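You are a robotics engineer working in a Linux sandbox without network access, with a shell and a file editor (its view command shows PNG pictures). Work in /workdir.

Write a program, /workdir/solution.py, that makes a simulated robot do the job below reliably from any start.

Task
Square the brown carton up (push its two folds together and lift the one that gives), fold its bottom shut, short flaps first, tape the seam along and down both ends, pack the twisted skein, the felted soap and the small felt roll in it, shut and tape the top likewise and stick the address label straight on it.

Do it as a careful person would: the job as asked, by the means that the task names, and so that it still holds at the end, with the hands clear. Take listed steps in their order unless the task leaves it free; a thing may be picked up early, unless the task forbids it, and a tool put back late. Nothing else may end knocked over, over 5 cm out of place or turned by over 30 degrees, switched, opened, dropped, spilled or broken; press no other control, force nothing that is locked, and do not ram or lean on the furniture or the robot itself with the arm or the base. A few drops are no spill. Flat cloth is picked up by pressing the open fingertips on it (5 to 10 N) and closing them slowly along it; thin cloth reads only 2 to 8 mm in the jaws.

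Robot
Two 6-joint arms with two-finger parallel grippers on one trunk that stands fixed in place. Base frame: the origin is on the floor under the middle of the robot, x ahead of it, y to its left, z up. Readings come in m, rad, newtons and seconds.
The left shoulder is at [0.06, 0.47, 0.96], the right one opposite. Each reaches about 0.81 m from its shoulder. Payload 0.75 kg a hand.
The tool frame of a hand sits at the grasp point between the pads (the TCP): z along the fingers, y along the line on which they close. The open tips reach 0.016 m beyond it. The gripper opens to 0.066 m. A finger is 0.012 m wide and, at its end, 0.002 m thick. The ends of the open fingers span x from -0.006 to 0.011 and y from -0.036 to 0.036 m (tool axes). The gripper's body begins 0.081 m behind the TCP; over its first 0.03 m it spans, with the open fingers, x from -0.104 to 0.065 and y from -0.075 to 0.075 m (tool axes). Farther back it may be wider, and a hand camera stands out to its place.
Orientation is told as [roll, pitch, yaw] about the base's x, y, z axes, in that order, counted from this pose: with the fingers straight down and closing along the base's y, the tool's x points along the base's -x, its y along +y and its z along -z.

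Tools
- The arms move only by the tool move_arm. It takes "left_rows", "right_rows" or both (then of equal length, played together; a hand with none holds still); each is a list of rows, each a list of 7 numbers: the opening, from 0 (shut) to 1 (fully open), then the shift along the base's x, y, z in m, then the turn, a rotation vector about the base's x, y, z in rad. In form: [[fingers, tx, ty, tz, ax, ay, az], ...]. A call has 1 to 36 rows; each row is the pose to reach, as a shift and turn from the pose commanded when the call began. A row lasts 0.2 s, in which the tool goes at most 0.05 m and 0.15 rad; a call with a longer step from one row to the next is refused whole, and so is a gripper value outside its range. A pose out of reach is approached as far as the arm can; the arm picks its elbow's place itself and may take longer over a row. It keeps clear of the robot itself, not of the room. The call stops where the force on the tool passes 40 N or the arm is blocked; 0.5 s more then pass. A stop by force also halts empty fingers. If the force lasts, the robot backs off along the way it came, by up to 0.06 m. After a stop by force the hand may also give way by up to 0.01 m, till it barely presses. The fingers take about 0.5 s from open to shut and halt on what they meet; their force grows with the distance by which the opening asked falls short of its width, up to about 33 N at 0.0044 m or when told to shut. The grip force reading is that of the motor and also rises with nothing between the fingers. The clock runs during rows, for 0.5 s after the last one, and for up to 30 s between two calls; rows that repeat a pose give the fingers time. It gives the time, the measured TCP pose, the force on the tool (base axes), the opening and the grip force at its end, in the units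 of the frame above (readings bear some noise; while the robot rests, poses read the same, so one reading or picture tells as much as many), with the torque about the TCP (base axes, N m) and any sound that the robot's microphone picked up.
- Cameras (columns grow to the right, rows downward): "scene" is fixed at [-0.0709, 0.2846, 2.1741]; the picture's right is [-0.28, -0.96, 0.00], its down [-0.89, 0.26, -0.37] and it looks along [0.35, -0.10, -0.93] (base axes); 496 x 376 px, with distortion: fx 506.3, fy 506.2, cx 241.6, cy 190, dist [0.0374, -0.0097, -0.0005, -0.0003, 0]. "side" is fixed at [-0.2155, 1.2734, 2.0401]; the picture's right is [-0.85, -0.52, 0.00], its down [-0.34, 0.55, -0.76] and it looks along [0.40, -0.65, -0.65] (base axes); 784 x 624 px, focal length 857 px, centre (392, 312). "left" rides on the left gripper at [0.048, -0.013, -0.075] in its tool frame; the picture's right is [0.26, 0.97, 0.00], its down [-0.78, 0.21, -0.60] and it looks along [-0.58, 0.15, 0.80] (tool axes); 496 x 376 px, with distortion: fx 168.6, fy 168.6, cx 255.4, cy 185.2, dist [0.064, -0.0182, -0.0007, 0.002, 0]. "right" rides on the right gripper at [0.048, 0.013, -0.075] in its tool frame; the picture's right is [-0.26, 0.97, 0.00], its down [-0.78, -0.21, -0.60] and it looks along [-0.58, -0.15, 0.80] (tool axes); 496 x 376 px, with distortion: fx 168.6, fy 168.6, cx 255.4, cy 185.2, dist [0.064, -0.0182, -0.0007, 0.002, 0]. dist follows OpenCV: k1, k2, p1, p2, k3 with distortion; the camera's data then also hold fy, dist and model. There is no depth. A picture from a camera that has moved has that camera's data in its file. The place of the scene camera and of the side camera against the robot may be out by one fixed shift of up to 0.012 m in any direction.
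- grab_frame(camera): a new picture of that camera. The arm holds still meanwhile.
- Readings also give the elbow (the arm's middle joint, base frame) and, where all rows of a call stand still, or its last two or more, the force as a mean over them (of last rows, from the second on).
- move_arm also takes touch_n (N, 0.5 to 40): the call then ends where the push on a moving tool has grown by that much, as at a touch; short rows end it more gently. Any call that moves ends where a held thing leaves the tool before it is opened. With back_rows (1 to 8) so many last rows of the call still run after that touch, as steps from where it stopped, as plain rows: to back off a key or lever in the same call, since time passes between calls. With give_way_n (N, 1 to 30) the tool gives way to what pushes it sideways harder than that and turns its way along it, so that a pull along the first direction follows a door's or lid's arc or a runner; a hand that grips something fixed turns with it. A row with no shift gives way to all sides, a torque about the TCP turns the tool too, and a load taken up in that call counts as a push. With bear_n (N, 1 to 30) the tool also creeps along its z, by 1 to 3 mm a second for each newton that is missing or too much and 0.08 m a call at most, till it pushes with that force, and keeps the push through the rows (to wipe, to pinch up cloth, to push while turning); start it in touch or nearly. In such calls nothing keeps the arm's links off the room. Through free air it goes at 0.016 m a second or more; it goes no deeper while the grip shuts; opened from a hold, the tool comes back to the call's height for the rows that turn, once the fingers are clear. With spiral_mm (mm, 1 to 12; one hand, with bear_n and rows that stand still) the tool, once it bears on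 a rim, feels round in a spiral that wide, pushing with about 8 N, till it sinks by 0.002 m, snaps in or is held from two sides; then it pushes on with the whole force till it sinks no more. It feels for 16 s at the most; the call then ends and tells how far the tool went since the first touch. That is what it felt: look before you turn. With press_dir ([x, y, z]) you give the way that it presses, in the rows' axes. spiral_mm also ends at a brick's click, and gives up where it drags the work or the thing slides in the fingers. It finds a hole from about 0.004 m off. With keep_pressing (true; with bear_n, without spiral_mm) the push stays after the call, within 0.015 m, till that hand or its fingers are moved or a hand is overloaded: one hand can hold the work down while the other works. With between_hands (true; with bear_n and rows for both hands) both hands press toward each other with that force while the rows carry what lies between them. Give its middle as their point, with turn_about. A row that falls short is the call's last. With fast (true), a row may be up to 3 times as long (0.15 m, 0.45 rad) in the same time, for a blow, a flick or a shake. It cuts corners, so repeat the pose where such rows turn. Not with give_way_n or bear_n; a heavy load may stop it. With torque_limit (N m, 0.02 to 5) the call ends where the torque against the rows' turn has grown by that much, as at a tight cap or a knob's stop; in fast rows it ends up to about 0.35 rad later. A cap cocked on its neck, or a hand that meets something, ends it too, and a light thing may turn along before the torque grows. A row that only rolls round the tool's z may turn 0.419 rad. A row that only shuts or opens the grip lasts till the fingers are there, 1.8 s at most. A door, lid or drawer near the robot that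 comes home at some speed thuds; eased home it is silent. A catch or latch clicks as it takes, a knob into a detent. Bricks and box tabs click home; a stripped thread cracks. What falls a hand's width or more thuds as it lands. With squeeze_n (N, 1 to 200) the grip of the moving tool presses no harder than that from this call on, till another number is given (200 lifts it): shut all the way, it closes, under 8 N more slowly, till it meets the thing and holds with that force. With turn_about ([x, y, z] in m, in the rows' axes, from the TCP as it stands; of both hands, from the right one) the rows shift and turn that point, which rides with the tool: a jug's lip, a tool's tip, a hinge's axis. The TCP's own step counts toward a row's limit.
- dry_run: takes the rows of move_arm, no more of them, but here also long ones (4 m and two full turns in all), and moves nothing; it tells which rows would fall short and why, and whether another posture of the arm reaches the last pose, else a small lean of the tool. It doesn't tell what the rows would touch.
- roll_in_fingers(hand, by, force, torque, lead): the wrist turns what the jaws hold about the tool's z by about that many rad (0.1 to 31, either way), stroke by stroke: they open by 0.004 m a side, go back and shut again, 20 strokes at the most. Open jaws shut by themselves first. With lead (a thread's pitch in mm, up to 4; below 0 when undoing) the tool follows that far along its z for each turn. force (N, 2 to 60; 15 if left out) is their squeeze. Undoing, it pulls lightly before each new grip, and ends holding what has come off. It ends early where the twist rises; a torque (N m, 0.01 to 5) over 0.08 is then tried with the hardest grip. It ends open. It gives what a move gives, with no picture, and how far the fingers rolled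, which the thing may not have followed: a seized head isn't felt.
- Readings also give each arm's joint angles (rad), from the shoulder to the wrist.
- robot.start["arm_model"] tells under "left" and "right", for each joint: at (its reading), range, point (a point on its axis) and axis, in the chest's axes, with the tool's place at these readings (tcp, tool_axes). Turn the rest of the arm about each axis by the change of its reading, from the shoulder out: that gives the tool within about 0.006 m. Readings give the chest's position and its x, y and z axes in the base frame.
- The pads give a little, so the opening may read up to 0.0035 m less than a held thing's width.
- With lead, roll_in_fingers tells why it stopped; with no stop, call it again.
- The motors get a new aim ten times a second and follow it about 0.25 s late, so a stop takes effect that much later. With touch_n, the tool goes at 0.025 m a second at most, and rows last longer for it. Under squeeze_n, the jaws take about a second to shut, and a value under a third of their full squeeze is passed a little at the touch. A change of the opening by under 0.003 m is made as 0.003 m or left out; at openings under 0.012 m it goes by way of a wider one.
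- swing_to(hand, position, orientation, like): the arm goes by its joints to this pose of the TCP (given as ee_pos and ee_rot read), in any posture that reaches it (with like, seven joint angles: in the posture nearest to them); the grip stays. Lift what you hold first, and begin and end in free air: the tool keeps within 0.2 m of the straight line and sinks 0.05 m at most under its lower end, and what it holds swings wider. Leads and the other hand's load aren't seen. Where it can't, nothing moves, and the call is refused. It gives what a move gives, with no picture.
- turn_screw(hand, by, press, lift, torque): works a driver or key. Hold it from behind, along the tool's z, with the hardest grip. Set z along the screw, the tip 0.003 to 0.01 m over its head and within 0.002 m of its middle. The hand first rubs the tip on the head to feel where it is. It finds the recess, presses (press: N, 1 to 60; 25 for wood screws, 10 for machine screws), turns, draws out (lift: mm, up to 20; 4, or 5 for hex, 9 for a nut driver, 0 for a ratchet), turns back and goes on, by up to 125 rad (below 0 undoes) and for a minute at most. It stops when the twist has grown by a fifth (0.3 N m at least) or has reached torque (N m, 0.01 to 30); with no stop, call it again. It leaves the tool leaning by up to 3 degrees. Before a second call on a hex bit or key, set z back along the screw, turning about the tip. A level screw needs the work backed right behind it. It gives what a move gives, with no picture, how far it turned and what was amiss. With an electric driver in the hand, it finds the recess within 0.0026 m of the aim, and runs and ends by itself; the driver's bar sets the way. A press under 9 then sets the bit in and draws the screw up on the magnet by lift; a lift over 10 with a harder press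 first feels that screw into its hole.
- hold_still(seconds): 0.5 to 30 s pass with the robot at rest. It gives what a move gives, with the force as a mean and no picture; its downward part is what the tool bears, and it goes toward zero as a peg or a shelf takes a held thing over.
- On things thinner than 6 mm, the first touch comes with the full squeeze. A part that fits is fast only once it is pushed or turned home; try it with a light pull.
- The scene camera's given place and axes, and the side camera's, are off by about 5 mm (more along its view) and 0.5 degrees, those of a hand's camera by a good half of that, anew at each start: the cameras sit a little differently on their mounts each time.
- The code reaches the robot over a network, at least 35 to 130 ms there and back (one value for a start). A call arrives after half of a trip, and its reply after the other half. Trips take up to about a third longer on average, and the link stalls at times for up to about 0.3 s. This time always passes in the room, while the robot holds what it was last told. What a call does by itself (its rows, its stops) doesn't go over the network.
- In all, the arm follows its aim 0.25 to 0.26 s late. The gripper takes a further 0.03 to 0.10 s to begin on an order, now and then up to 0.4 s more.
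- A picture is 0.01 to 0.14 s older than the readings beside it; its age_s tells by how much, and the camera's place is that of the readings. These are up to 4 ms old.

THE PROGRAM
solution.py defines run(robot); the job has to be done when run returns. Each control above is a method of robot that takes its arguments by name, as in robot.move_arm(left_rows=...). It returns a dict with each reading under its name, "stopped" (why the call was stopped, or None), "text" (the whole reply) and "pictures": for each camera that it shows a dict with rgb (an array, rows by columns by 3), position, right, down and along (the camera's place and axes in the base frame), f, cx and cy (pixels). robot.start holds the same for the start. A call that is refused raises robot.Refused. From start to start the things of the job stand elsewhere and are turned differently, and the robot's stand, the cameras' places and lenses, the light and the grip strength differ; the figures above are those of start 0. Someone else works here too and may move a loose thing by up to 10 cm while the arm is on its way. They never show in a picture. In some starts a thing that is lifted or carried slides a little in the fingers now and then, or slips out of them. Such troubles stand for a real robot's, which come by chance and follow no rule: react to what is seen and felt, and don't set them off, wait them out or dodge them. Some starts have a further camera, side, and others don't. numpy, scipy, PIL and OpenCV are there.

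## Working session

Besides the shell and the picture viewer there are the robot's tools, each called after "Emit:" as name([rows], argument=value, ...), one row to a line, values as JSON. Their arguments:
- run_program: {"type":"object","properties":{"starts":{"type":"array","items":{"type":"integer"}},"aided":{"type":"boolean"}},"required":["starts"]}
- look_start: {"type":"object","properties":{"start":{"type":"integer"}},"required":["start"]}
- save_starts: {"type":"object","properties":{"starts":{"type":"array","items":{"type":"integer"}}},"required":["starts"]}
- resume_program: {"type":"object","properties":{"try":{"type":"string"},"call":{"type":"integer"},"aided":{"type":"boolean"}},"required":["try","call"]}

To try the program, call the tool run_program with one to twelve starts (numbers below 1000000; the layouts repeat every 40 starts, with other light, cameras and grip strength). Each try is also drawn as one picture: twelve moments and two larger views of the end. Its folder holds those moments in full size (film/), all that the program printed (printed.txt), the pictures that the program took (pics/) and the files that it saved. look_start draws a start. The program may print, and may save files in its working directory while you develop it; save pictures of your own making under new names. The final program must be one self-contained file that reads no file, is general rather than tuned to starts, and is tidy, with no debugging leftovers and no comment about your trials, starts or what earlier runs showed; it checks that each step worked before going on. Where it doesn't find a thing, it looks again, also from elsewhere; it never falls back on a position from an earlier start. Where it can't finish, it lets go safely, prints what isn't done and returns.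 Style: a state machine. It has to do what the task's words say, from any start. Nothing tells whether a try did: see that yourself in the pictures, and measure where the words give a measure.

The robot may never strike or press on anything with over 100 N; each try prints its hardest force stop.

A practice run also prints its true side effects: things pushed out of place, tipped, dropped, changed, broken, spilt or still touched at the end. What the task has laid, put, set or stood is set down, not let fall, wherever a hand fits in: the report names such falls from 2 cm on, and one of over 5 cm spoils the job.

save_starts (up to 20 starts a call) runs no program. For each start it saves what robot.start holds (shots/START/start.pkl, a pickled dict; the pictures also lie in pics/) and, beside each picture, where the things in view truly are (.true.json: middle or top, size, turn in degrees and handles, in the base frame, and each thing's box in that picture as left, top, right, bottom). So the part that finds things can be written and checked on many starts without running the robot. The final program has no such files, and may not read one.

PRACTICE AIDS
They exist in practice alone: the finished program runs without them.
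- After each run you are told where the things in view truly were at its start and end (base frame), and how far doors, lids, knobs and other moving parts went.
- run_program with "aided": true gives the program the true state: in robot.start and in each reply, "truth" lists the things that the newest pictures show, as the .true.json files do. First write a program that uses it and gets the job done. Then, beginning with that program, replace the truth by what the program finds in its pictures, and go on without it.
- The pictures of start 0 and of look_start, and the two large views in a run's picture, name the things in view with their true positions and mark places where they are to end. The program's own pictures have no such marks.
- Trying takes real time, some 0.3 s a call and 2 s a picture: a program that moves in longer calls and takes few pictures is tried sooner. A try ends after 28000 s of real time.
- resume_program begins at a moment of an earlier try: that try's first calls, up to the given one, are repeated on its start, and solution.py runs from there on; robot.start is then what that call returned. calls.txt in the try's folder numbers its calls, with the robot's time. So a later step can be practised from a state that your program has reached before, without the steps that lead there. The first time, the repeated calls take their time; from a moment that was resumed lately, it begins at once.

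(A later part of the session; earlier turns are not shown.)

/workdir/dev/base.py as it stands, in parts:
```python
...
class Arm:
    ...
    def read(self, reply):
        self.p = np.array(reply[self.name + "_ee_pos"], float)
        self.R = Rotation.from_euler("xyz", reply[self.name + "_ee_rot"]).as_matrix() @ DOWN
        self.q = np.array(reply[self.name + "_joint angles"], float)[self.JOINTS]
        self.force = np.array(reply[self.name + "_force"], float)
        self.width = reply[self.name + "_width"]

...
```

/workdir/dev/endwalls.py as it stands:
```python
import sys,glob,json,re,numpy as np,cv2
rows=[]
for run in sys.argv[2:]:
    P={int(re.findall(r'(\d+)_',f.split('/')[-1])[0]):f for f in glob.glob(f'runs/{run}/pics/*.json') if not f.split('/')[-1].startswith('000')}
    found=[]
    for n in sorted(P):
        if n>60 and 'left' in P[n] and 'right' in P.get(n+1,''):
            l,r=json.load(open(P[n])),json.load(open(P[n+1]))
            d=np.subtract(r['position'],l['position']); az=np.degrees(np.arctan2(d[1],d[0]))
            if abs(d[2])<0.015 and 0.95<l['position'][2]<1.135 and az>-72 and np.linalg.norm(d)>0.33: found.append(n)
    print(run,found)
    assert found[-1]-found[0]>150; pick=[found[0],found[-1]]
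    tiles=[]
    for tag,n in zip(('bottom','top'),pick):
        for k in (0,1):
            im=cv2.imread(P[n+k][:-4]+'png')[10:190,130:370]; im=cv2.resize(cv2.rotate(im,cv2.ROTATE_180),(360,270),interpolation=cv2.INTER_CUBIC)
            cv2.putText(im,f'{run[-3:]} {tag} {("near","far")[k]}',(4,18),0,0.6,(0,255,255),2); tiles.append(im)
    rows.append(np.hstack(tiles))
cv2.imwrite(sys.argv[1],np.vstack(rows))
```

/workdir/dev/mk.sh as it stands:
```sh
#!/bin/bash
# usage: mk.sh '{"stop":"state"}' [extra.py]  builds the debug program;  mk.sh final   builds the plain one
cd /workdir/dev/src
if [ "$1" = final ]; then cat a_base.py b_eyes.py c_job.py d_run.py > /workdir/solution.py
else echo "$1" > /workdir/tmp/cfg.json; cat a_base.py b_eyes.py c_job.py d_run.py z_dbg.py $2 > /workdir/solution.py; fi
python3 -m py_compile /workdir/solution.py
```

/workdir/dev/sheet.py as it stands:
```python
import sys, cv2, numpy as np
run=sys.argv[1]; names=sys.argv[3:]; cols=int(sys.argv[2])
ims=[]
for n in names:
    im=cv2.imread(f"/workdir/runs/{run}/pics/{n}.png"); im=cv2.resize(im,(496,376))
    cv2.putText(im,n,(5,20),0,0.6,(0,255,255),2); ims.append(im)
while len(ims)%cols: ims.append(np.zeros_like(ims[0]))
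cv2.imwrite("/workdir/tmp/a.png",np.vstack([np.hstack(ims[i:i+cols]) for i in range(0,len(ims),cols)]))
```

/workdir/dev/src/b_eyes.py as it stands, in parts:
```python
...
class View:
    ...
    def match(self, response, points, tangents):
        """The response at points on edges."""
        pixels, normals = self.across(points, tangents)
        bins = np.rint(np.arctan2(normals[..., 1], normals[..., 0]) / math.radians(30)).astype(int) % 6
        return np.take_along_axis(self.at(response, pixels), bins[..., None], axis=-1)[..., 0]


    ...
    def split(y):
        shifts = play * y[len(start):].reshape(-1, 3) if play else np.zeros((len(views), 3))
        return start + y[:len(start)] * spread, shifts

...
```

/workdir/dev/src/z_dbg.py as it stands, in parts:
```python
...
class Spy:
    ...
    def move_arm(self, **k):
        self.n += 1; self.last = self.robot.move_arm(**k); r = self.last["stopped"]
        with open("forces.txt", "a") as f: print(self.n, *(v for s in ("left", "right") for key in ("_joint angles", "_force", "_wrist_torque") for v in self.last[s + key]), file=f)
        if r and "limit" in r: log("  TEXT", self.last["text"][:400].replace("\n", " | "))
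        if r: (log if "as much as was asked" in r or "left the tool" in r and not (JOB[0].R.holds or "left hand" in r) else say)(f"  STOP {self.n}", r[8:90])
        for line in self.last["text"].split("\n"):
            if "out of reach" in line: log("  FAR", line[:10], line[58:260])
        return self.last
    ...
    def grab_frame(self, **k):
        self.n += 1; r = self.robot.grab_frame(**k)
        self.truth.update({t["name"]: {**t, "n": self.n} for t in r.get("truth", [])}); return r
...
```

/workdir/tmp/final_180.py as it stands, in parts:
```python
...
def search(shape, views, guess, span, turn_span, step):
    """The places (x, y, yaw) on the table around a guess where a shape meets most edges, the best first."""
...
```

View /workdir/tmp/ew1.png

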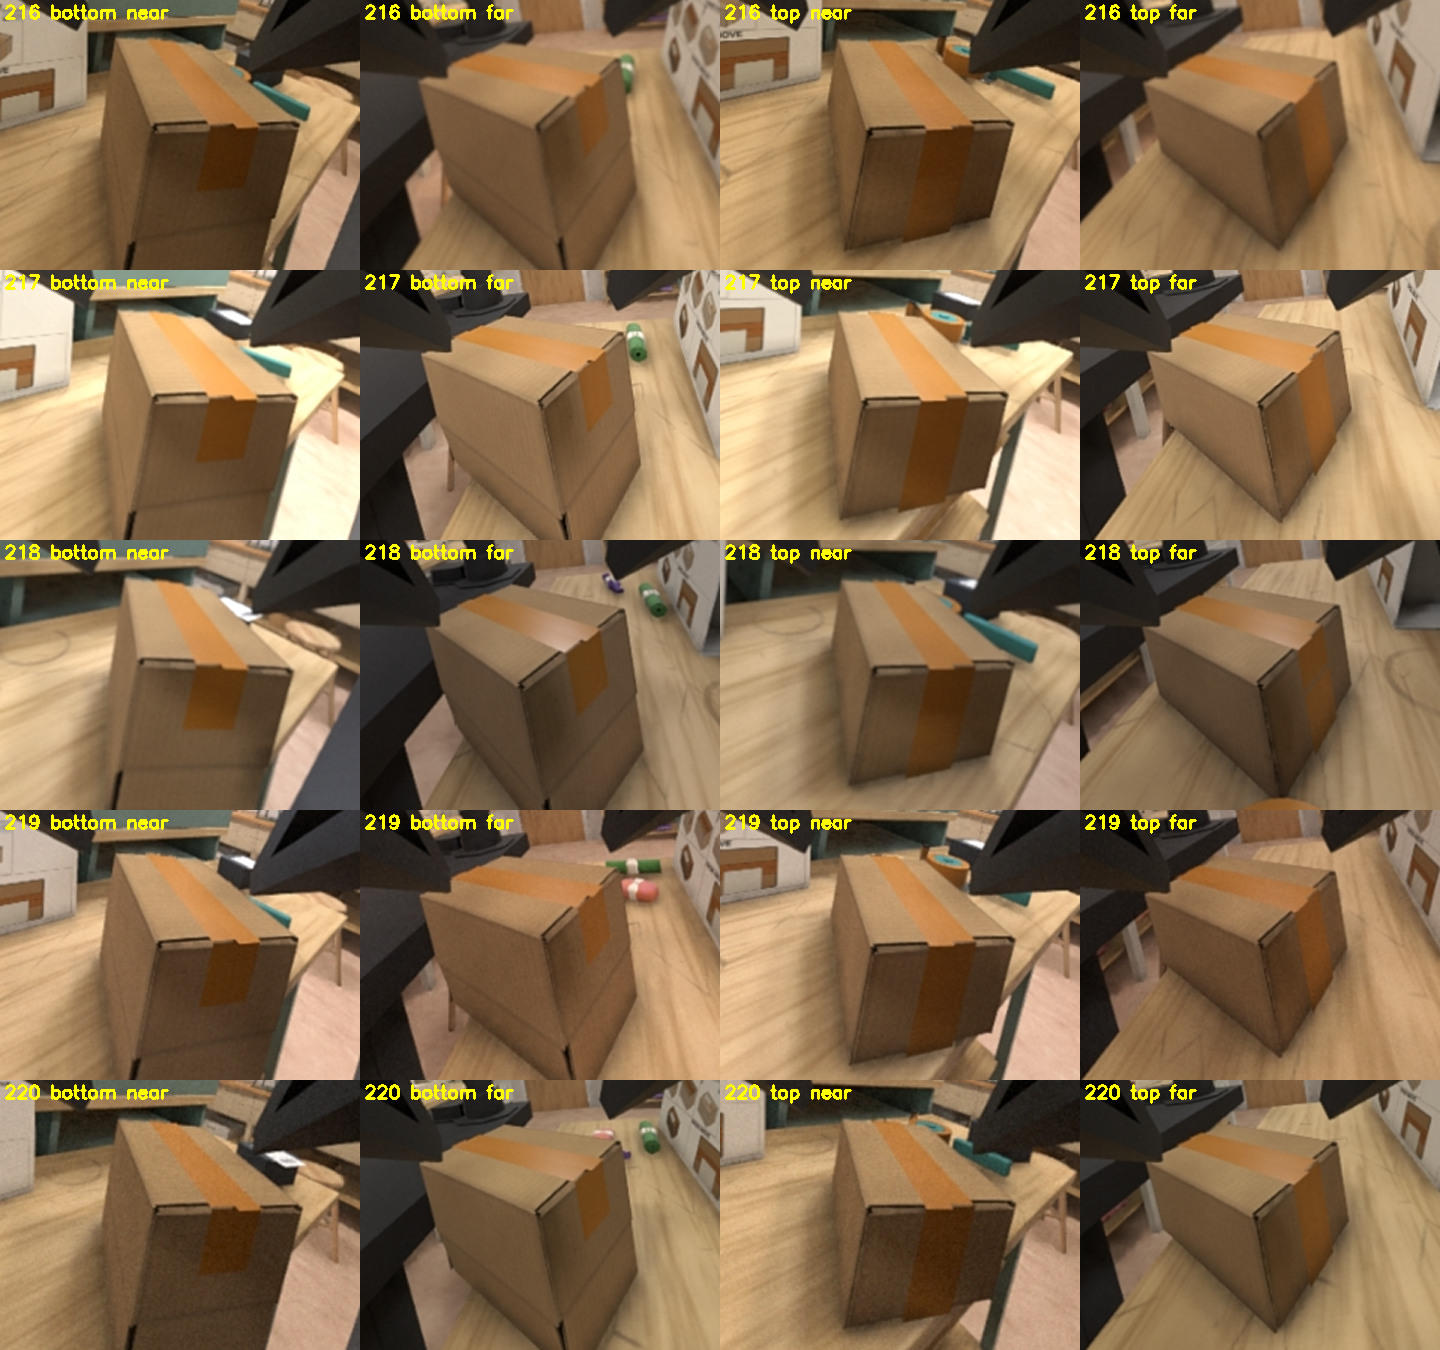

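View /workdir/runs/182_start221/film.png

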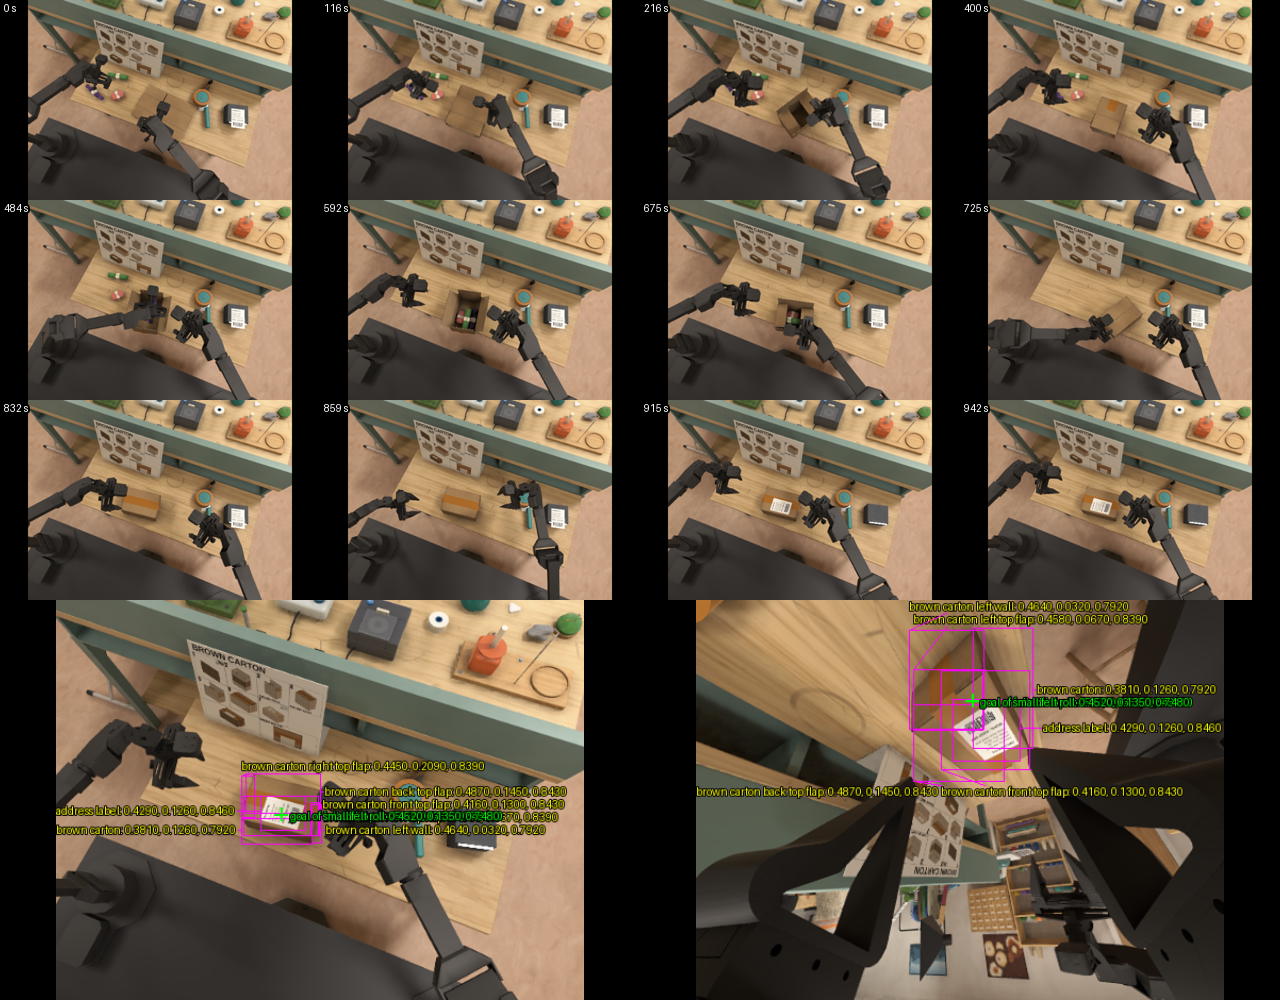

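```bash
cd /workdir; sed -i "s/abs(d\[2\])<0.015/abs(d[2])<0.03/" dev/endwalls.py; python3 dev/endwalls.py tmp/ew2.png 182_start22{1,2,3,4,5}; python3 dev/sheet.py 182_start221 3 496_right 504_right 506_right 508_right 513_right 521_scene; awk '$2>775 && $2<830' runs/182_start221/calls.txt | tr '\n' ';'
```

```text
182_start221 [238, 531, 534, 555]
182_start222 [223, 508, 511]
182_start223 [229, 524, 527]
182_start224 [241, 529, 532, 558]
182_start225 [244, 537, 540]
458 778.3 s move_arm;459 781.7 s move_arm;460 782.7 s move_arm;461 784.3 s move_arm;462 784.4 s grab_frame;463 787.5 s move_arm;464 787.5 s grab_frame;465 791.8 s move_arm;466 791.9 s grab_frame;467 797.2 s move_arm;468 797.2 s grab_frame;469 798.3 s move_arm;470 798.4 s grab_frame;471 799.4 s move_arm;472 799.5 s grab_frame;473 800.4 s move_arm;474 800.4 s grab_frame;475 801.3 s move_arm;476 801.4 s grab_frame;477 802.5 s move_arm;478 802.5 s grab_frame;479 803.8 s move_arm;480 808.8 s move_arm;481 812.9 s move_arm;482 813.0 s grab_frame;483 819.5 s move_arm;484 823.0 s move_arm;485 824.4 s move_arm;486 826.4 s move_arm;
```

View /workdir/tmp/a.png

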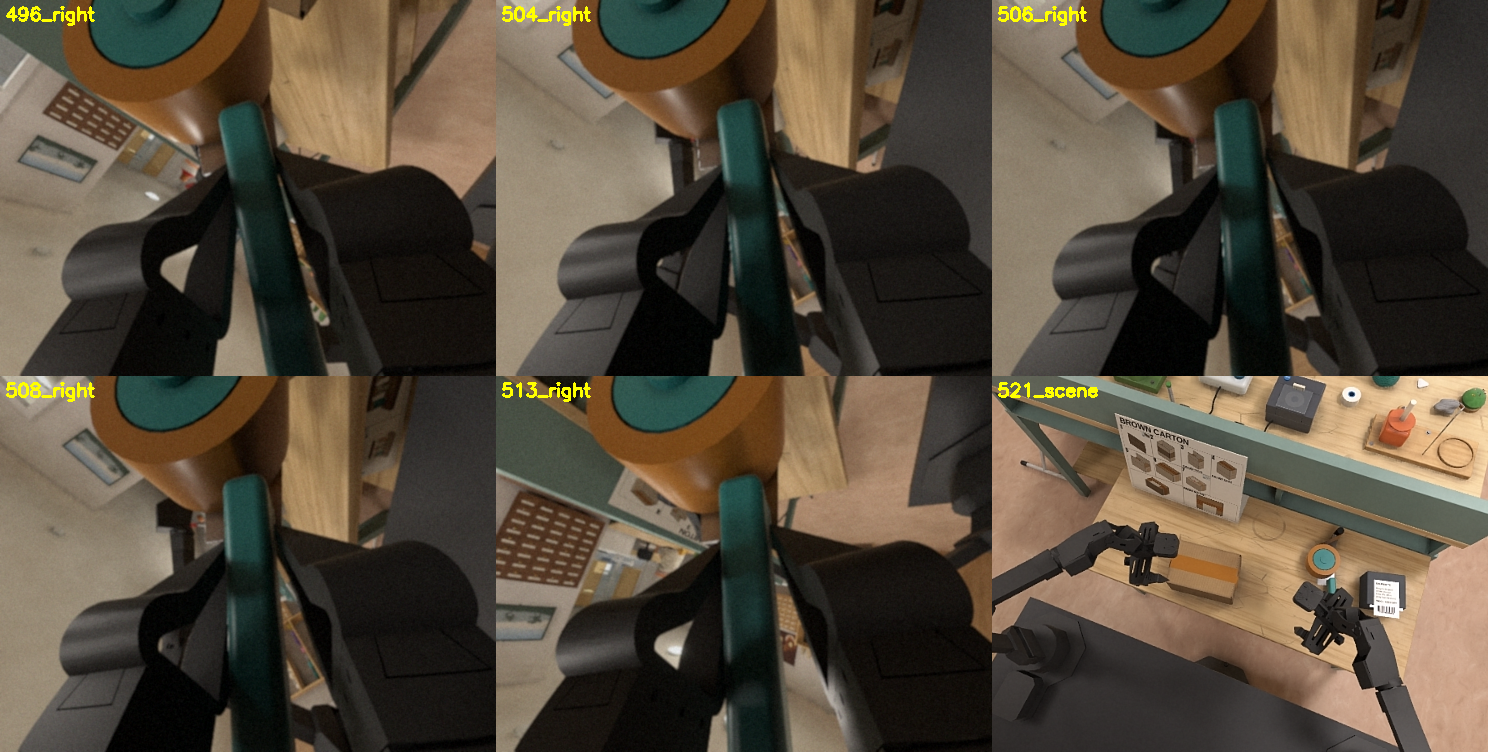

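View /workdir/tmp/ew2.png

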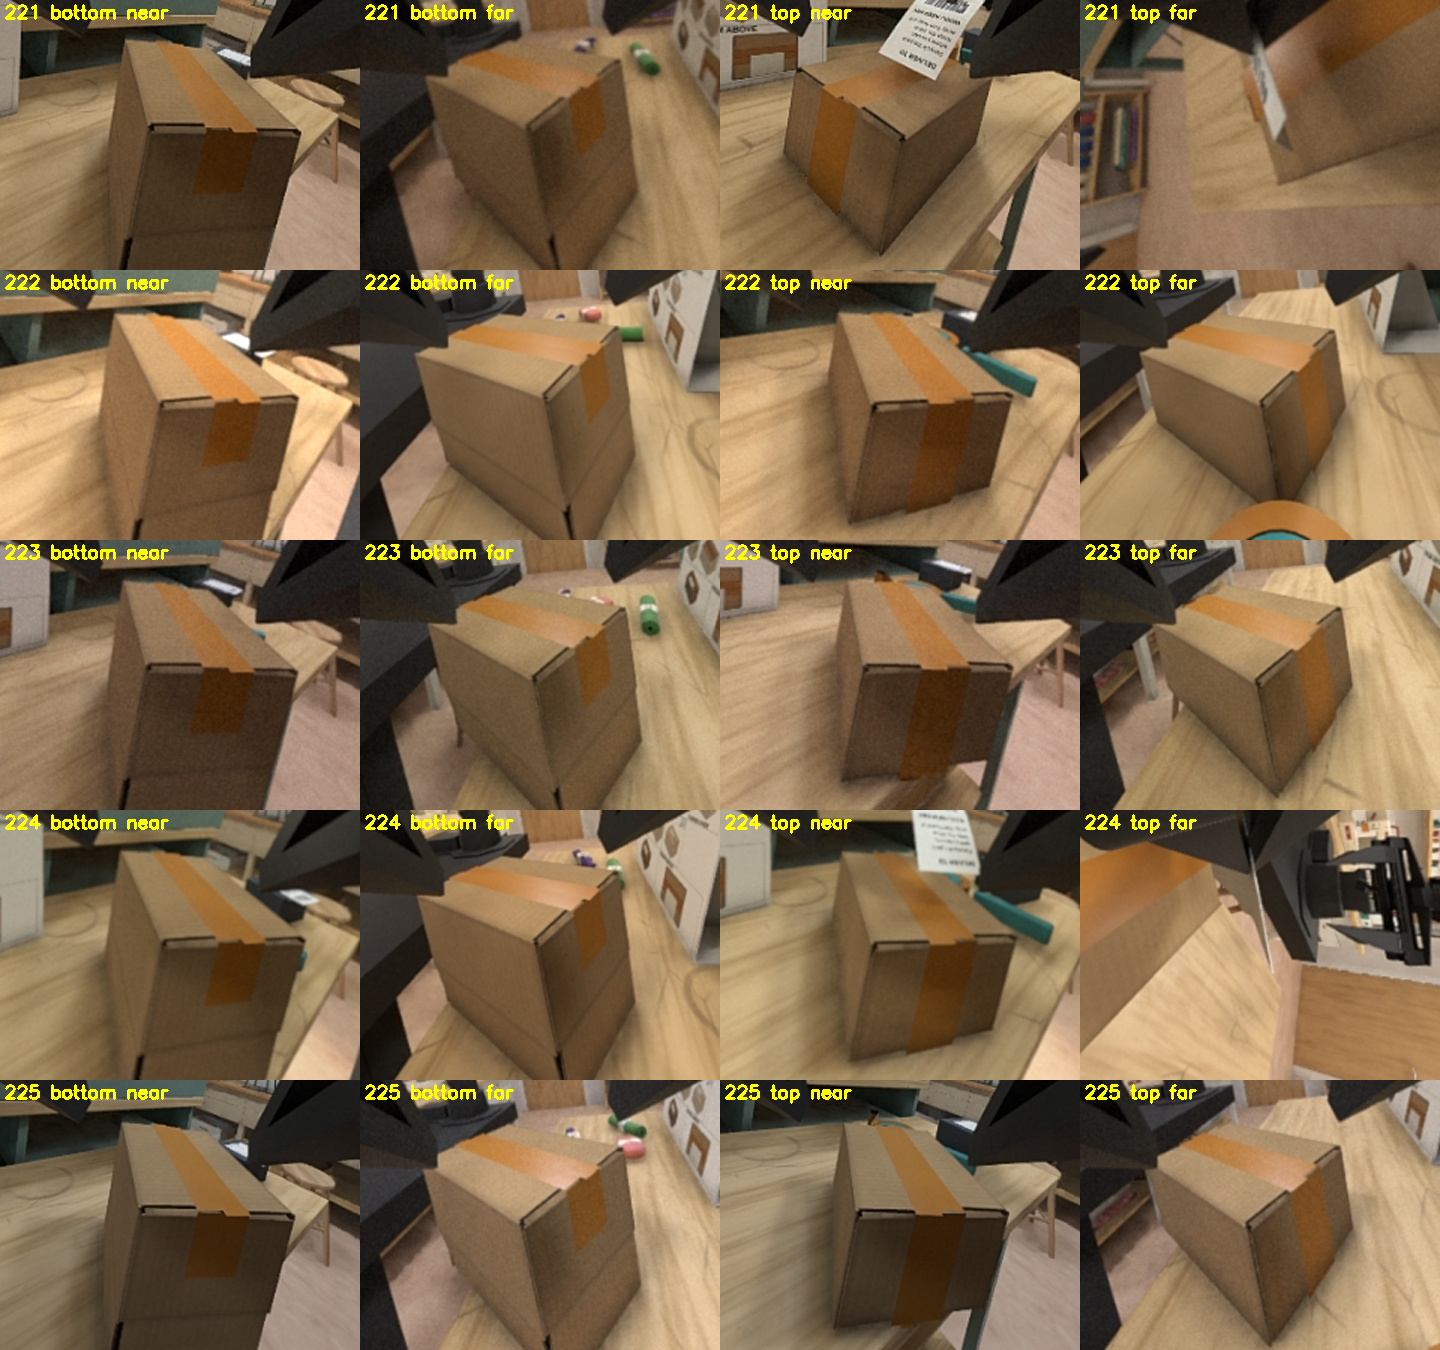

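```bash
cd /workdir; python3 - <<'E'
import cv2,numpy as np
T=[cv2.resize(cv2.rotate(cv2.imread(f)[10:190,130:370],cv2.ROTATE_180),(360,270)) for f in ('runs/182_start221/pics/532_right.png','runs/182_start224/pics/530_right.png')]
cv2.imwrite('tmp/a.png',np.hstack(T))
E
cat > solution.py <<'E'
def run(robot):
    s = robot.start
    print([(k, s[k]) for k in ("left_ee_pos", "left_force", "left_width", "left_joint angles", "right_ee_pos")])
    for c in ("scene", "left"):
        robot.grab_frame(camera=c)
E
cp solution.py tmp/probe.py
```

```text
(no output)
```

View /workdir/tmp/a.png

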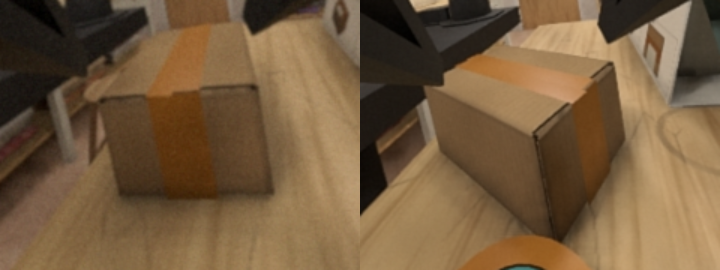

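Emit:
resume_program(try="182_start221", call=481)

```text
start 221: the program ran to its end; ended at 813 s after 2 calls; force stops 0; side effects: order back top is still touched; order gun is still touched; picture: runs/183_start221/film.png
truly, at the start (base frame, m): brown carton middle [0.483, 0.067, 0.742], turned -98.0 degrees; twisted skein middle [0.428, 0.463, 0.758], turned -109.0 degrees; brown carton inside top [0.439, 0.073, 0.813], turned -98.0 degrees; felted soap middle [0.462, 0.315, 0.756], turned -43.0 degrees; small felt roll middle [0.585, 0.367, 0.759], turned 101.0 degrees; address label middle [0.571, -0.427, 0.815], turned -76.0 degrees; brown carton back bottom flap middle [0.378, -0.06, 0.751], turned to 0.0 degrees (shut 90.0, open 0.0); leaflet middle [0.734, 0.32, 0.887], turned -90.0 degrees; brown carton left bottom flap middle [0.406, 0.113, 0.748], turned to 0.0 degrees (shut 90.0, open 0.0); brown carton left wall middle [0.487, 0.102, 0.748], turned to 2.0 degrees (shut 90.0, open 0.0); brown carton front bottom flap middle [0.397, 0.079, 0.742], turned to 0.0 degrees (shut 90.0, open 0.0); brown carton back wall middle [0.464, -0.072, 0.751], turned to 178.0 degrees (shut 90.0, open 0.0); brown carton left top flap middle [0.569, 0.091, 0.748], turned to 0.0 degrees (shut 90.0, open 0.0); brown carton front top flap middle [0.568, 0.055, 0.742], turned to 0.0 degrees (shut 90.0, open 0.0); brown carton back top flap middle [0.549, -0.083, 0.751], turned to 0.0 degrees (shut 90.0, open 0.0)
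truly, at the end (base frame, m): brown carton middle [0.454, 0.04, 0.808], turned 147.0 degrees; twisted skein middle [0.448, 0.077, 0.783], turned -33.0 degrees; brown carton inside top [0.502, 0.106, 0.787], turned 147.0 degrees; felted soap middle [0.495, 0.143, 0.805], turned -36.0 degrees; small felt roll middle [0.455, 0.11, 0.806], turned 146.0 degrees; address label middle [0.571, -0.427, 0.815], turned -76.0 degrees; brown carton back top flap middle [0.485, 0.125, 0.885], turned to 90.3 degrees (shut 90.0, open 0.0); brown carton back wall middle [0.518, 0.162, 0.849], turned to 92.5 degrees (shut 90.0, open 0.0); teal tape gun middle [0.289, 0.075, 1.096], turned -34.0 degrees; brown carton left top flap middle [0.529, 0.055, 0.885], turned to 90.0 degrees (shut 90.0, open 0.0); brown carton front top flap middle [0.455, 0.062, 0.866], turned to 90.3 degrees (shut 90.0, open 0.0); brown carton right top flap middle [0.413, 0.133, 0.859], turned to 90.0 degrees (shut 90.0, open 0.0); brown carton back bottom flap middle [0.516, 0.14, 0.791], turned to 90.0 degrees (shut 90.0, open 0.0); brown carton left wall middle [0.574, 0.044, 0.848], turned to 87.5 degrees (shut 90.0, open 0.0); brown carton left bottom flap middle [0.558, 0.069, 0.797], turned to 89.7 degrees (shut 90.0, open 0.0); brown carton front bottom flap middle [0.487, 0.077, 0.771], turned to 90.0 degrees (shut 90.0, open 0.0)
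truly, parts that move: brown carton back bottom flap turns from 90 (shut) to 0 (open) degrees: 0 at the start, 0 to 90.4 on the way, 90 at the end; brown carton left bottom flap turns from 90 (shut) to 0 (open) degrees: 0 at the start, -1.7 to 102.2 on the way, 89.7 at the end; brown carton left wall turns from 90 (shut) to 0 (open) degrees: 2 at the start, 2 to 135 on the way, 87.5 at the end; brown carton front bottom flap turns from 90 (shut) to 0 (open) degrees: 0 at the start, -4.8 to 90.7 on the way, 90 at the end; brown carton back wall turns from 90 (shut) to 0 (open) degrees: 178 at the start, 45 to 178 on the way, 92.5 at the end; brown carton left top flap turns from 90 (shut) to 0 (open) degrees: 0 at the start, -2.8 to 160.8 on the way, 90 at the end; brown carton front top flap turns from 90 (shut) to 0 (open) degrees: 0 at the start, -38.5 to 90.4 on the way, 90.3 at the end; brown carton back top flap turns from 90 (shut) to 0 (open) degrees: 0 at the start, -34.7 to 90.4 on the way, 90.3 at the end
[('left_ee_pos', [0.5046, 0.1409, 0.9007]), ('left_force', [-9.8, 3.0, -2.0]), ('left_width', 0.0), ('left_joint angles', [0.387, 0.784, 0.0, 1.072, 0.77, 1.395, -0.194]), ('right_ee_pos', [0.2512, 0.1019, 1.1486])]
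```

```bash
cd /workdir; cp tmp/final_180.py solution.py; ls runs/183_start221/pics | tr '\n' ' '; python3 - <<'E'
import cv2,numpy as np,glob
s=cv2.imread(sorted(glob.glob('runs/183_start221/pics/*scene.png'))[-1]); l=cv2.imread(sorted(glob.glob('runs/183_start221/pics/*left.png'))[-1])
cv2.imwrite('tmp/a.png',np.hstack([cv2.resize(s[110:260,130:330],(600,450),interpolation=cv2.INTER_CUBIC),cv2.resize(l[40:265,100:400],(600,450),interpolation=cv2.INTER_CUBIC)]))
E
```

```text
529_scene.json 529_scene.png 530_left.json 530_left.png 
```

View /workdir/tmp/a.png

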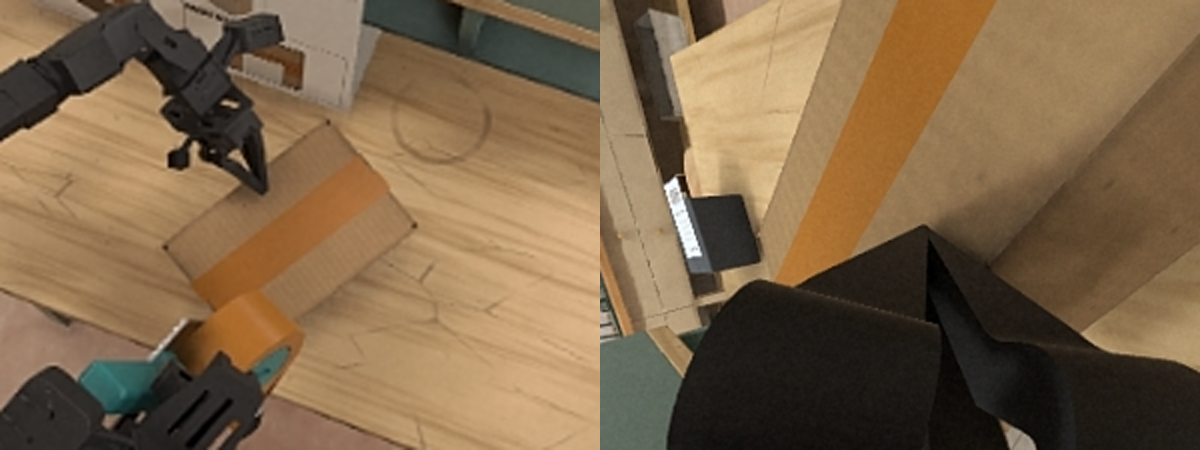

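```bash
cd /workdir; cat > tmp/mv.py <<'E'
import glob,re,numpy as np
n=0
for run in sorted(glob.glob('runs/1[2-7]*_start*')):
    try: t=open(run+'/log.txt').read()
    except: continue
    if not t.startswith('== survey'): continue
    last=None; taped=0
    for line in t.split('\n'):
        if line.startswith('== tape '): taped+=1
        m=re.match(r' *FIT (\d+) (\w+) +([-\d.]+) ([-\d.]+) (-?\d+) .*q0.[789]',line)
        if m:
            p=np.array(m.groups()[2:],float)
            if taped:
                n+=1; d=p-last
                if np.hypot(*d[:2])>0.03: print(run[5:],m[1],m[2],taped,d.round(3))
            last,taped=p,0
print(n)
E
python3 tmp/mv.py | tail -22; grep -n "step_aside" dev/src/c_job.py; cat > solution.py <<'E'
def run(robot):
    def tell(tag, r):
        t = {t["name"]: t for t in robot.grab_frame(camera="scene")["truth"]}["brown carton back top flap"]
        print(tag, r["left_ee_pos"], r["left_force"], r["left_width"], r["left_gripper_force"], r.get("stopped"), t["centre"])
    tell("start", robot.start)
    tell("up", robot.move_arm(left_rows=[[0, 0, 0, 0.012, 0, 0, 0], [0, 0, 0, 0.024, 0, 0, 0]]))
    tell("up", robot.move_arm(left_rows=[[0, 0, 0, 0.012, 0, 0, 0]]))
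    for g in (0.06, 0.15, 0.3):
        tell(f"open {g}", robot.move_arm(left_rows=[[g, 0, 0, 0, 0, 0, 0]] * 3))
E
```

```text
132_start36 280 bot 2 [ -0.045   0.03  -13.   ]
140_start84 491 upr 2 [-0.09   0.045  0.   ]
177_start203 349 bot 2 [-0.064  0.114 19.   ]
177_start203 475 bot 2 [-0.067  0.128 32.   ]
177_start203 601 bot 2 [-0.082  0.119 25.   ]
314
882:    def step_aside(self):
907:            self.step_aside()
913:        self.step_aside()
```

Emit:
resume_program(try="182_start221", call=480, aided=true)

```text
start 221: the program ran to its end; ended at 815 s after 11 calls; force stops 0; side effects: order back top is still touched; order gun is still touched; picture: runs/184_start221/film.png
truly, at the start (base frame, m): brown carton middle [0.483, 0.067, 0.742], turned -98.0 degrees; twisted skein middle [0.428, 0.463, 0.758], turned -109.0 degrees; brown carton inside top [0.439, 0.073, 0.813], turned -98.0 degrees; felted soap middle [0.462, 0.315, 0.756], turned -43.0 degrees; small felt roll middle [0.585, 0.367, 0.759], turned 101.0 degrees; address label middle [0.571, -0.427, 0.815], turned -76.0 degrees; brown carton back bottom flap middle [0.378, -0.06, 0.751], turned to 0.0 degrees (shut 90.0, open 0.0); leaflet middle [0.734, 0.32, 0.887], turned -90.0 degrees; brown carton left bottom flap middle [0.406, 0.113, 0.748], turned to 0.0 degrees (shut 90.0, open 0.0); brown carton left wall middle [0.487, 0.102, 0.748], turned to 2.0 degrees (shut 90.0, open 0.0); brown carton front bottom flap middle [0.397, 0.079, 0.742], turned to 0.0 degrees (shut 90.0, open 0.0); brown carton back wall middle [0.464, -0.072, 0.751], turned to 178.0 degrees (shut 90.0, open 0.0); brown carton left top flap middle [0.569, 0.091, 0.748], turned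 to 0.0 degrees (shut 90.0, open 0.0); brown carton front top flap middle [0.568, 0.055, 0.742], turned to 0.0 degrees (shut 90.0, open 0.0); brown carton back top flap middle [0.549, -0.083, 0.751], turned to 0.0 degrees (shut 90.0, open 0.0)
truly, at the end (base frame, m): brown carton middle [0.377, -0.054, 0.792], turned 150.0 degrees; twisted skein middle [0.367, -0.017, 0.766], turned -31.0 degrees; brown carton inside top [0.413, 0.008, 0.748], turned 150.0 degrees; felted soap middle [0.411, 0.047, 0.762], turned -34.0 degrees; small felt roll middle [0.379, 0.018, 0.786], turned 149.0 degrees; address label middle [0.571, -0.427, 0.815], turned -76.0 degrees; brown carton back top flap middle [0.427, 0.042, 0.843], turned to 90.3 degrees (shut 90.0, open 0.0); brown carton back wall middle [0.445, 0.073, 0.792], turned to 92.5 degrees (shut 90.0, open 0.0); teal tape gun middle [0.289, 0.075, 1.096], turned -34.0 degrees; brown carton left top flap middle [0.472, -0.028, 0.839], turned to 90.0 degrees (shut 90.0, open 0.0); brown carton front top flap middle [0.395, -0.023, 0.843], turned to 90.3 degrees (shut 90.0, open 0.0); brown carton right top flap middle [0.35, 0.046, 0.839], turned to 90.0 degrees (shut 90.0, open 0.0); brown carton back bottom flap middle [0.427, 0.042, 0.742], turned to 90.0 degrees (shut 90.0, open 0.0); brown carton left wall middle [0.503, -0.044, 0.792], turned to 87.5 degrees (shut 90.0, open 0.0); brown carton left bottom flap middle [0.472, -0.028, 0.745], turned to 89.7 degrees (shut 90.0, open 0.0); brown carton right wall middle [0.319, 0.063, 0.792], turned to 87.5 degrees (shut 90.0, open 0.0)
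truly, parts that move: brown carton back bottom flap turns from 90 (shut) to 0 (open) degrees: 0 at the start, 0 to 90.4 on the way, 90 at the end; brown carton left bottom flap turns from 90 (shut) to 0 (open) degrees: 0 at the start, -1.7 to 102.2 on the way, 89.7 at the end; brown carton left wall turns from 90 (shut) to 0 (open) degrees: 2 at the start, 2 to 135 on the way, 87.5 at the end; brown carton front bottom flap turns from 90 (shut) to 0 (open) degrees: 0 at the start, -4.8 to 90.7 on the way, 90 at the end; brown carton back wall turns from 90 (shut) to 0 (open) degrees: 178 at the start, 45 to 178 on the way, 92.5 at the end; brown carton left top flap turns from 90 (shut) to 0 (open) degrees: 0 at the start, -2.8 to 160.8 on the way, 90 at the end; brown carton front top flap turns from 90 (shut) to 0 (open) degrees: 0 at the start, -38.5 to 90.4 on the way, 90.3 at the end; brown carton back top flap turns from 90 (shut) to 0 (open) degrees: 0 at the start, -34.7 to 90.4 on the way, 90.3 at the end
start [0.4528, 0.0516, 0.8501] [-3.8, 2.8, 16.6] 0.0 18.9 None [0.432, 0.033, 0.843]
up [0.4497, 0.0553, 0.8506] [2.6, -2.5, 2.6] 0.0 19.0 None [0.428, 0.037, 0.843]
up [0.4472, 0.0585, 0.8513] [1.2, -2.3, -1.8] 0.0 19.1 None [0.426, 0.04, 0.843]
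open 0.06 [0.4469, 0.0578, 0.8537] [5.5, -4.6, -2.3] 0.004 0.0 None [0.426, 0.041, 0.843]
open 0.15 [0.4462, 0.0569, 0.8551] [1.3, -2.9, -0.7] 0.009 0.0 None [0.426, 0.041, 0.843]
open 0.3 [0.4455, 0.055, 0.8588] [0.1, -2.5, 0.2] 0.0194 0.1 None [0.427, 0.042, 0.843]
```

```bash
cd /workdir; cp tmp/final_180.py solution.py
```

```text
(no output)
```

```bash
cd /workdir; cat > solution.py <<'E'
def run(robot):
    def tell(tag, r):
        t = {t["name"]: t for t in robot.grab_frame(camera="scene")["truth"]}["brown carton back top flap"]
        print(tag, r["left_ee_pos"], r["left_force"], r["left_width"], r["left_gripper_force"], r.get("stopped"), t["centre"])
    tell("wait", robot.hold_still(seconds=1.5))
    for g in (0.06, 0.2, 0.5, 1.0):
        tell(f"open {g}", robot.move_arm(left_rows=[[g, 0, 0, 0, 0, 0, 0]] * 3))
E
```

```text
(no output)
```

Emit:
resume_program(try="182_start221", call=481, aided=true)

```text
start 221: the program ran to its end; ended at 821 s after 10 calls; force stops 0; side effects: order back top is still touched; order gun is still touched; picture: runs/185_start221/film.png
truly, at the start (base frame, m): brown carton middle [0.483, 0.067, 0.742], turned -98.0 degrees; twisted skein middle [0.428, 0.463, 0.758], turned -109.0 degrees; brown carton inside top [0.439, 0.073, 0.813], turned -98.0 degrees; felted soap middle [0.462, 0.315, 0.756], turned -43.0 degrees; small felt roll middle [0.585, 0.367, 0.759], turned 101.0 degrees; address label middle [0.571, -0.427, 0.815], turned -76.0 degrees; brown carton back bottom flap middle [0.378, -0.06, 0.751], turned to 0.0 degrees (shut 90.0, open 0.0); leaflet middle [0.734, 0.32, 0.887], turned -90.0 degrees; brown carton left bottom flap middle [0.406, 0.113, 0.748], turned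 to 0.0 degrees (shut 90.0, open 0.0); brown carton left wall middle [0.487, 0.102, 0.748], turned to 2.0 degrees (shut 90.0, open 0.0); brown carton front bottom flap middle [0.397, 0.079, 0.742], turned to 0.0 degrees (shut 90.0, open 0.0); brown carton back wall middle [0.464, -0.072, 0.751], turned to 178.0 degrees (shut 90.0, open 0.0); brown carton left top flap middle [0.569, 0.091, 0.748], turned to 0.0 degrees (shut 90.0, open 0.0); brown carton front top flap middle [0.568, 0.055, 0.742], turned to 0.0 degrees (shut 90.0, open 0.0); brown carton back top flap middle [0.549, -0.083, 0.751], turned to 0.0 degrees (shut 90.0, open 0.0)
truly, at the end (base frame, m): brown carton middle [0.449, 0.05, 0.809], turned 147.0 degrees; brown carton inside top [0.495, 0.11, 0.771], turned 147.0 degrees; address label middle [0.571, -0.427, 0.815], turned -76.0 degrees; brown carton back top flap middle [0.492, 0.146, 0.866], turned to 90.3 degrees (shut 90.0, open 0.0); brown carton left top flap middle [0.534, 0.075, 0.872], turned to 90.0 degrees (shut 90.0, open 0.0); teal tape gun middle [0.289, 0.075, 1.096], turned -33.0 degrees; brown carton front top flap middle [0.459, 0.082, 0.861], turned to 90.2 degrees (shut 90.0, open 0.0); brown carton back wall middle [0.52, 0.175, 0.819], turned to 92.5 degrees (shut 90.0, open 0.0); brown carton right top flap middle [0.418, 0.153, 0.848], turned to 90.0 degrees (shut 90.0, open 0.0); brown carton right wall middle [0.396, 0.17, 0.795], turned to 87.5 degrees (shut 90.0, open 0.0); leaflet middle [0.734, 0.32, 0.887], turned -90.0 degrees; label printer cord middle [0.916, 0.153, 0.899]
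truly, parts that move: brown carton back bottom flap turns from 90 (shut) to 0 (open) degrees: 0 at the start, 0 to 0 on the way, 0 at the end; brown carton left bottom flap turns from 90 (shut) to 0 (open) degrees: 0 at the start, 0 to 0 on the way, 0 at the end; brown carton left wall turns from 90 (shut) to 0 (open) degrees: 2 at the start, 2 to 2 on the way, 2 at the end; brown carton front bottom flap turns from 90 (shut) to 0 (open) degrees: 0 at the start, 0 to 0 on the way, 0 at the end; brown carton back wall turns from 90 (shut) to 0 (open) degrees: 178 at the start, 92.5 to 178 on the way, 92.5 at the end; brown carton left top flap turns from 90 (shut) to 0 (open) degrees: 0 at the start, 0 to 90 on the way, 90 at the end; brown carton front top flap turns from 90 (shut) to 0 (open) degrees: 0 at the start, 0 to 90.3 on the way, 90.2 at the end; brown carton back top flap turns from 90 (shut) to 0 (open) degrees: 0 at the start, 0 to 90.3 on the way, 90.3 at the end
wait [0.5046, 0.1411, 0.9014] [-11.3, 5.0, -2.5] 0.0 19.5 None [0.485, 0.125, 0.886]
open 0.06 [0.5045, 0.141, 0.9017] [-10.5, 3.4, -0.1] 0.0043 0.9 None [0.485, 0.127, 0.884]
open 0.2 [0.5045, 0.141, 0.9017] [-2.5, 1.5, 0.0] 0.0133 0.5 None [0.486, 0.13, 0.881]
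open 0.5 [0.5045, 0.1409, 0.9017] [-1.6, 0.9, -0.7] 0.0335 0.3 None [0.488, 0.136, 0.875]
open 1.0 [0.5046, 0.1408, 0.9018] [-2.4, 1.1, -0.7] 0.0659 1.1 None [0.492, 0.146, 0.866]
```

```bash
cd /workdir; cp tmp/final_180.py solution.py; sed -n '/    def fill/,/    def creep/p' dev/src/a_base.py | sed -n '/    def go/,$p'; sed -n '/    def let_go/,+8p' dev/src/c_job.py
```

```text
    def go(self, ways, step=0.03, swing=0.11, free=False, gain=5.0, patience=3):
        """Raises Stopped where the robot ends the motion early for a reason that matters. free: the hands end in free air."""
        ways = {arm: [way] if isinstance(way, tuple) else list(way) for arm, way in ways.items()}
        now = {arm: (*arm.aim, arm.grip, arm.push) for arm in (self.L, self.R)}
        rows = self.fill(ways, now, step, swing)
        for first in range(0, max(map(len, rows.values())), 36):
            why, last = self.play({arm: rows[arm][first:first + 36] for arm in ways}, gain)
            if why:
                rest = {arm: rows[arm][first + last + 1:] or rows[arm][-1:] if arm in ways else [now[arm]] for arm in now}
                if not (patience and any(arm.shrugs_off(why, rest[arm][0]) for arm in now)):
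                    raise Stopped(why)
                self.go(rest, step, swing, False, gain, patience - 1)
                break
        if free:
            for arm in ways:
                arm.learn(0.5)

    def note(self, reply):
        self.L.read(reply)
        self.R.read(reply)
        self.heard += "".join(re.findall(r"heard:(.*)", reply["text"]))

    def jaws(self, arms, grip, push=None):
        """Open or shut the fingers where they stand; a hard squeeze may count as a block, and is then finished."""
        for arm in arms:
            arm.holds, arm.load = None, np.zeros((0, 4))
        for _ in range(2):
            with contextlib.suppress(Stopped):
                return self.go({arm: [(None, None, grip, push)] * 4 for arm in arms})

    def settle(self, *arms, within=0.0015):
        """Correct hands that are in free air till they rest at their aims."""
        for _ in range(3):
            off = [arm for arm in arms if arm.miss > within]
            if not off:
                return
            for arm in off:
                arm.learn(0.9)
                arm.aim_q = arm.ik(arm.p, arm.R)[0]
            self.go({arm: arm.aim for arm in off}, gain=12.0)

    def creep(self, goals, steps):
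    def let_go(self, *arms):
        self.hands.jaws(arms, 1, NONE)
        self.go({arm: self.withdrawn(*arm.aim) for arm in arms})

    def swing(self, p, R, after, heights, sense=1):
        """The way of a hand that holds the carton while this turns into another pose; heights are those of its middle."""
        start, axis = self.carton, sense * rotvec(after.attitude @ self.carton.attitude.T)
        way = []
        for k, height in zip(np.linspace(0, 1, len(heights)), heights):
```

```bash
cd /workdir; dev/mk.sh final; cmp solution.py tmp/final_180.py && echo "unchanged final"; python3 - <<'E'
import ast,re,collections
src=open('solution.py').read(); tree=ast.parse(src)
words=collections.Counter(re.findall(r'[A-Za-z_]\w*',src))
names=[n.name for n in ast.walk(tree) if isinstance(n,(ast.FunctionDef,ast.ClassDef))]
names+=[t.id for n in tree.body if isinstance(n,ast.Assign) for t in ast.walk(n.targets[0]) if isinstance(t,ast.Name)]
names+=[a.asname or a.name for n in tree.body if isinstance(n,(ast.Import,ast.ImportFrom)) for a in n.names]
print('unused',[n for n in names if words[n]<2], 'longest',max(map(len,src.split('\n'))))
print([l.strip()[:110] for l in src.split('\n') if 'print(' in l and 'footprint' not in l])
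print([l.strip()[:110] for l in src.split('\n') if re.search(r'truth|sleep|open\(|imwrite|\.save|TODO|earlier run|layout',l)])
E
```

```text
unchanged final
unused ['on_plane'] longest 167
['print(f"{state}: {trouble}")', 'print("Not done:", ", ".join(step for step, done in steps.items() if not done))']
[]
```

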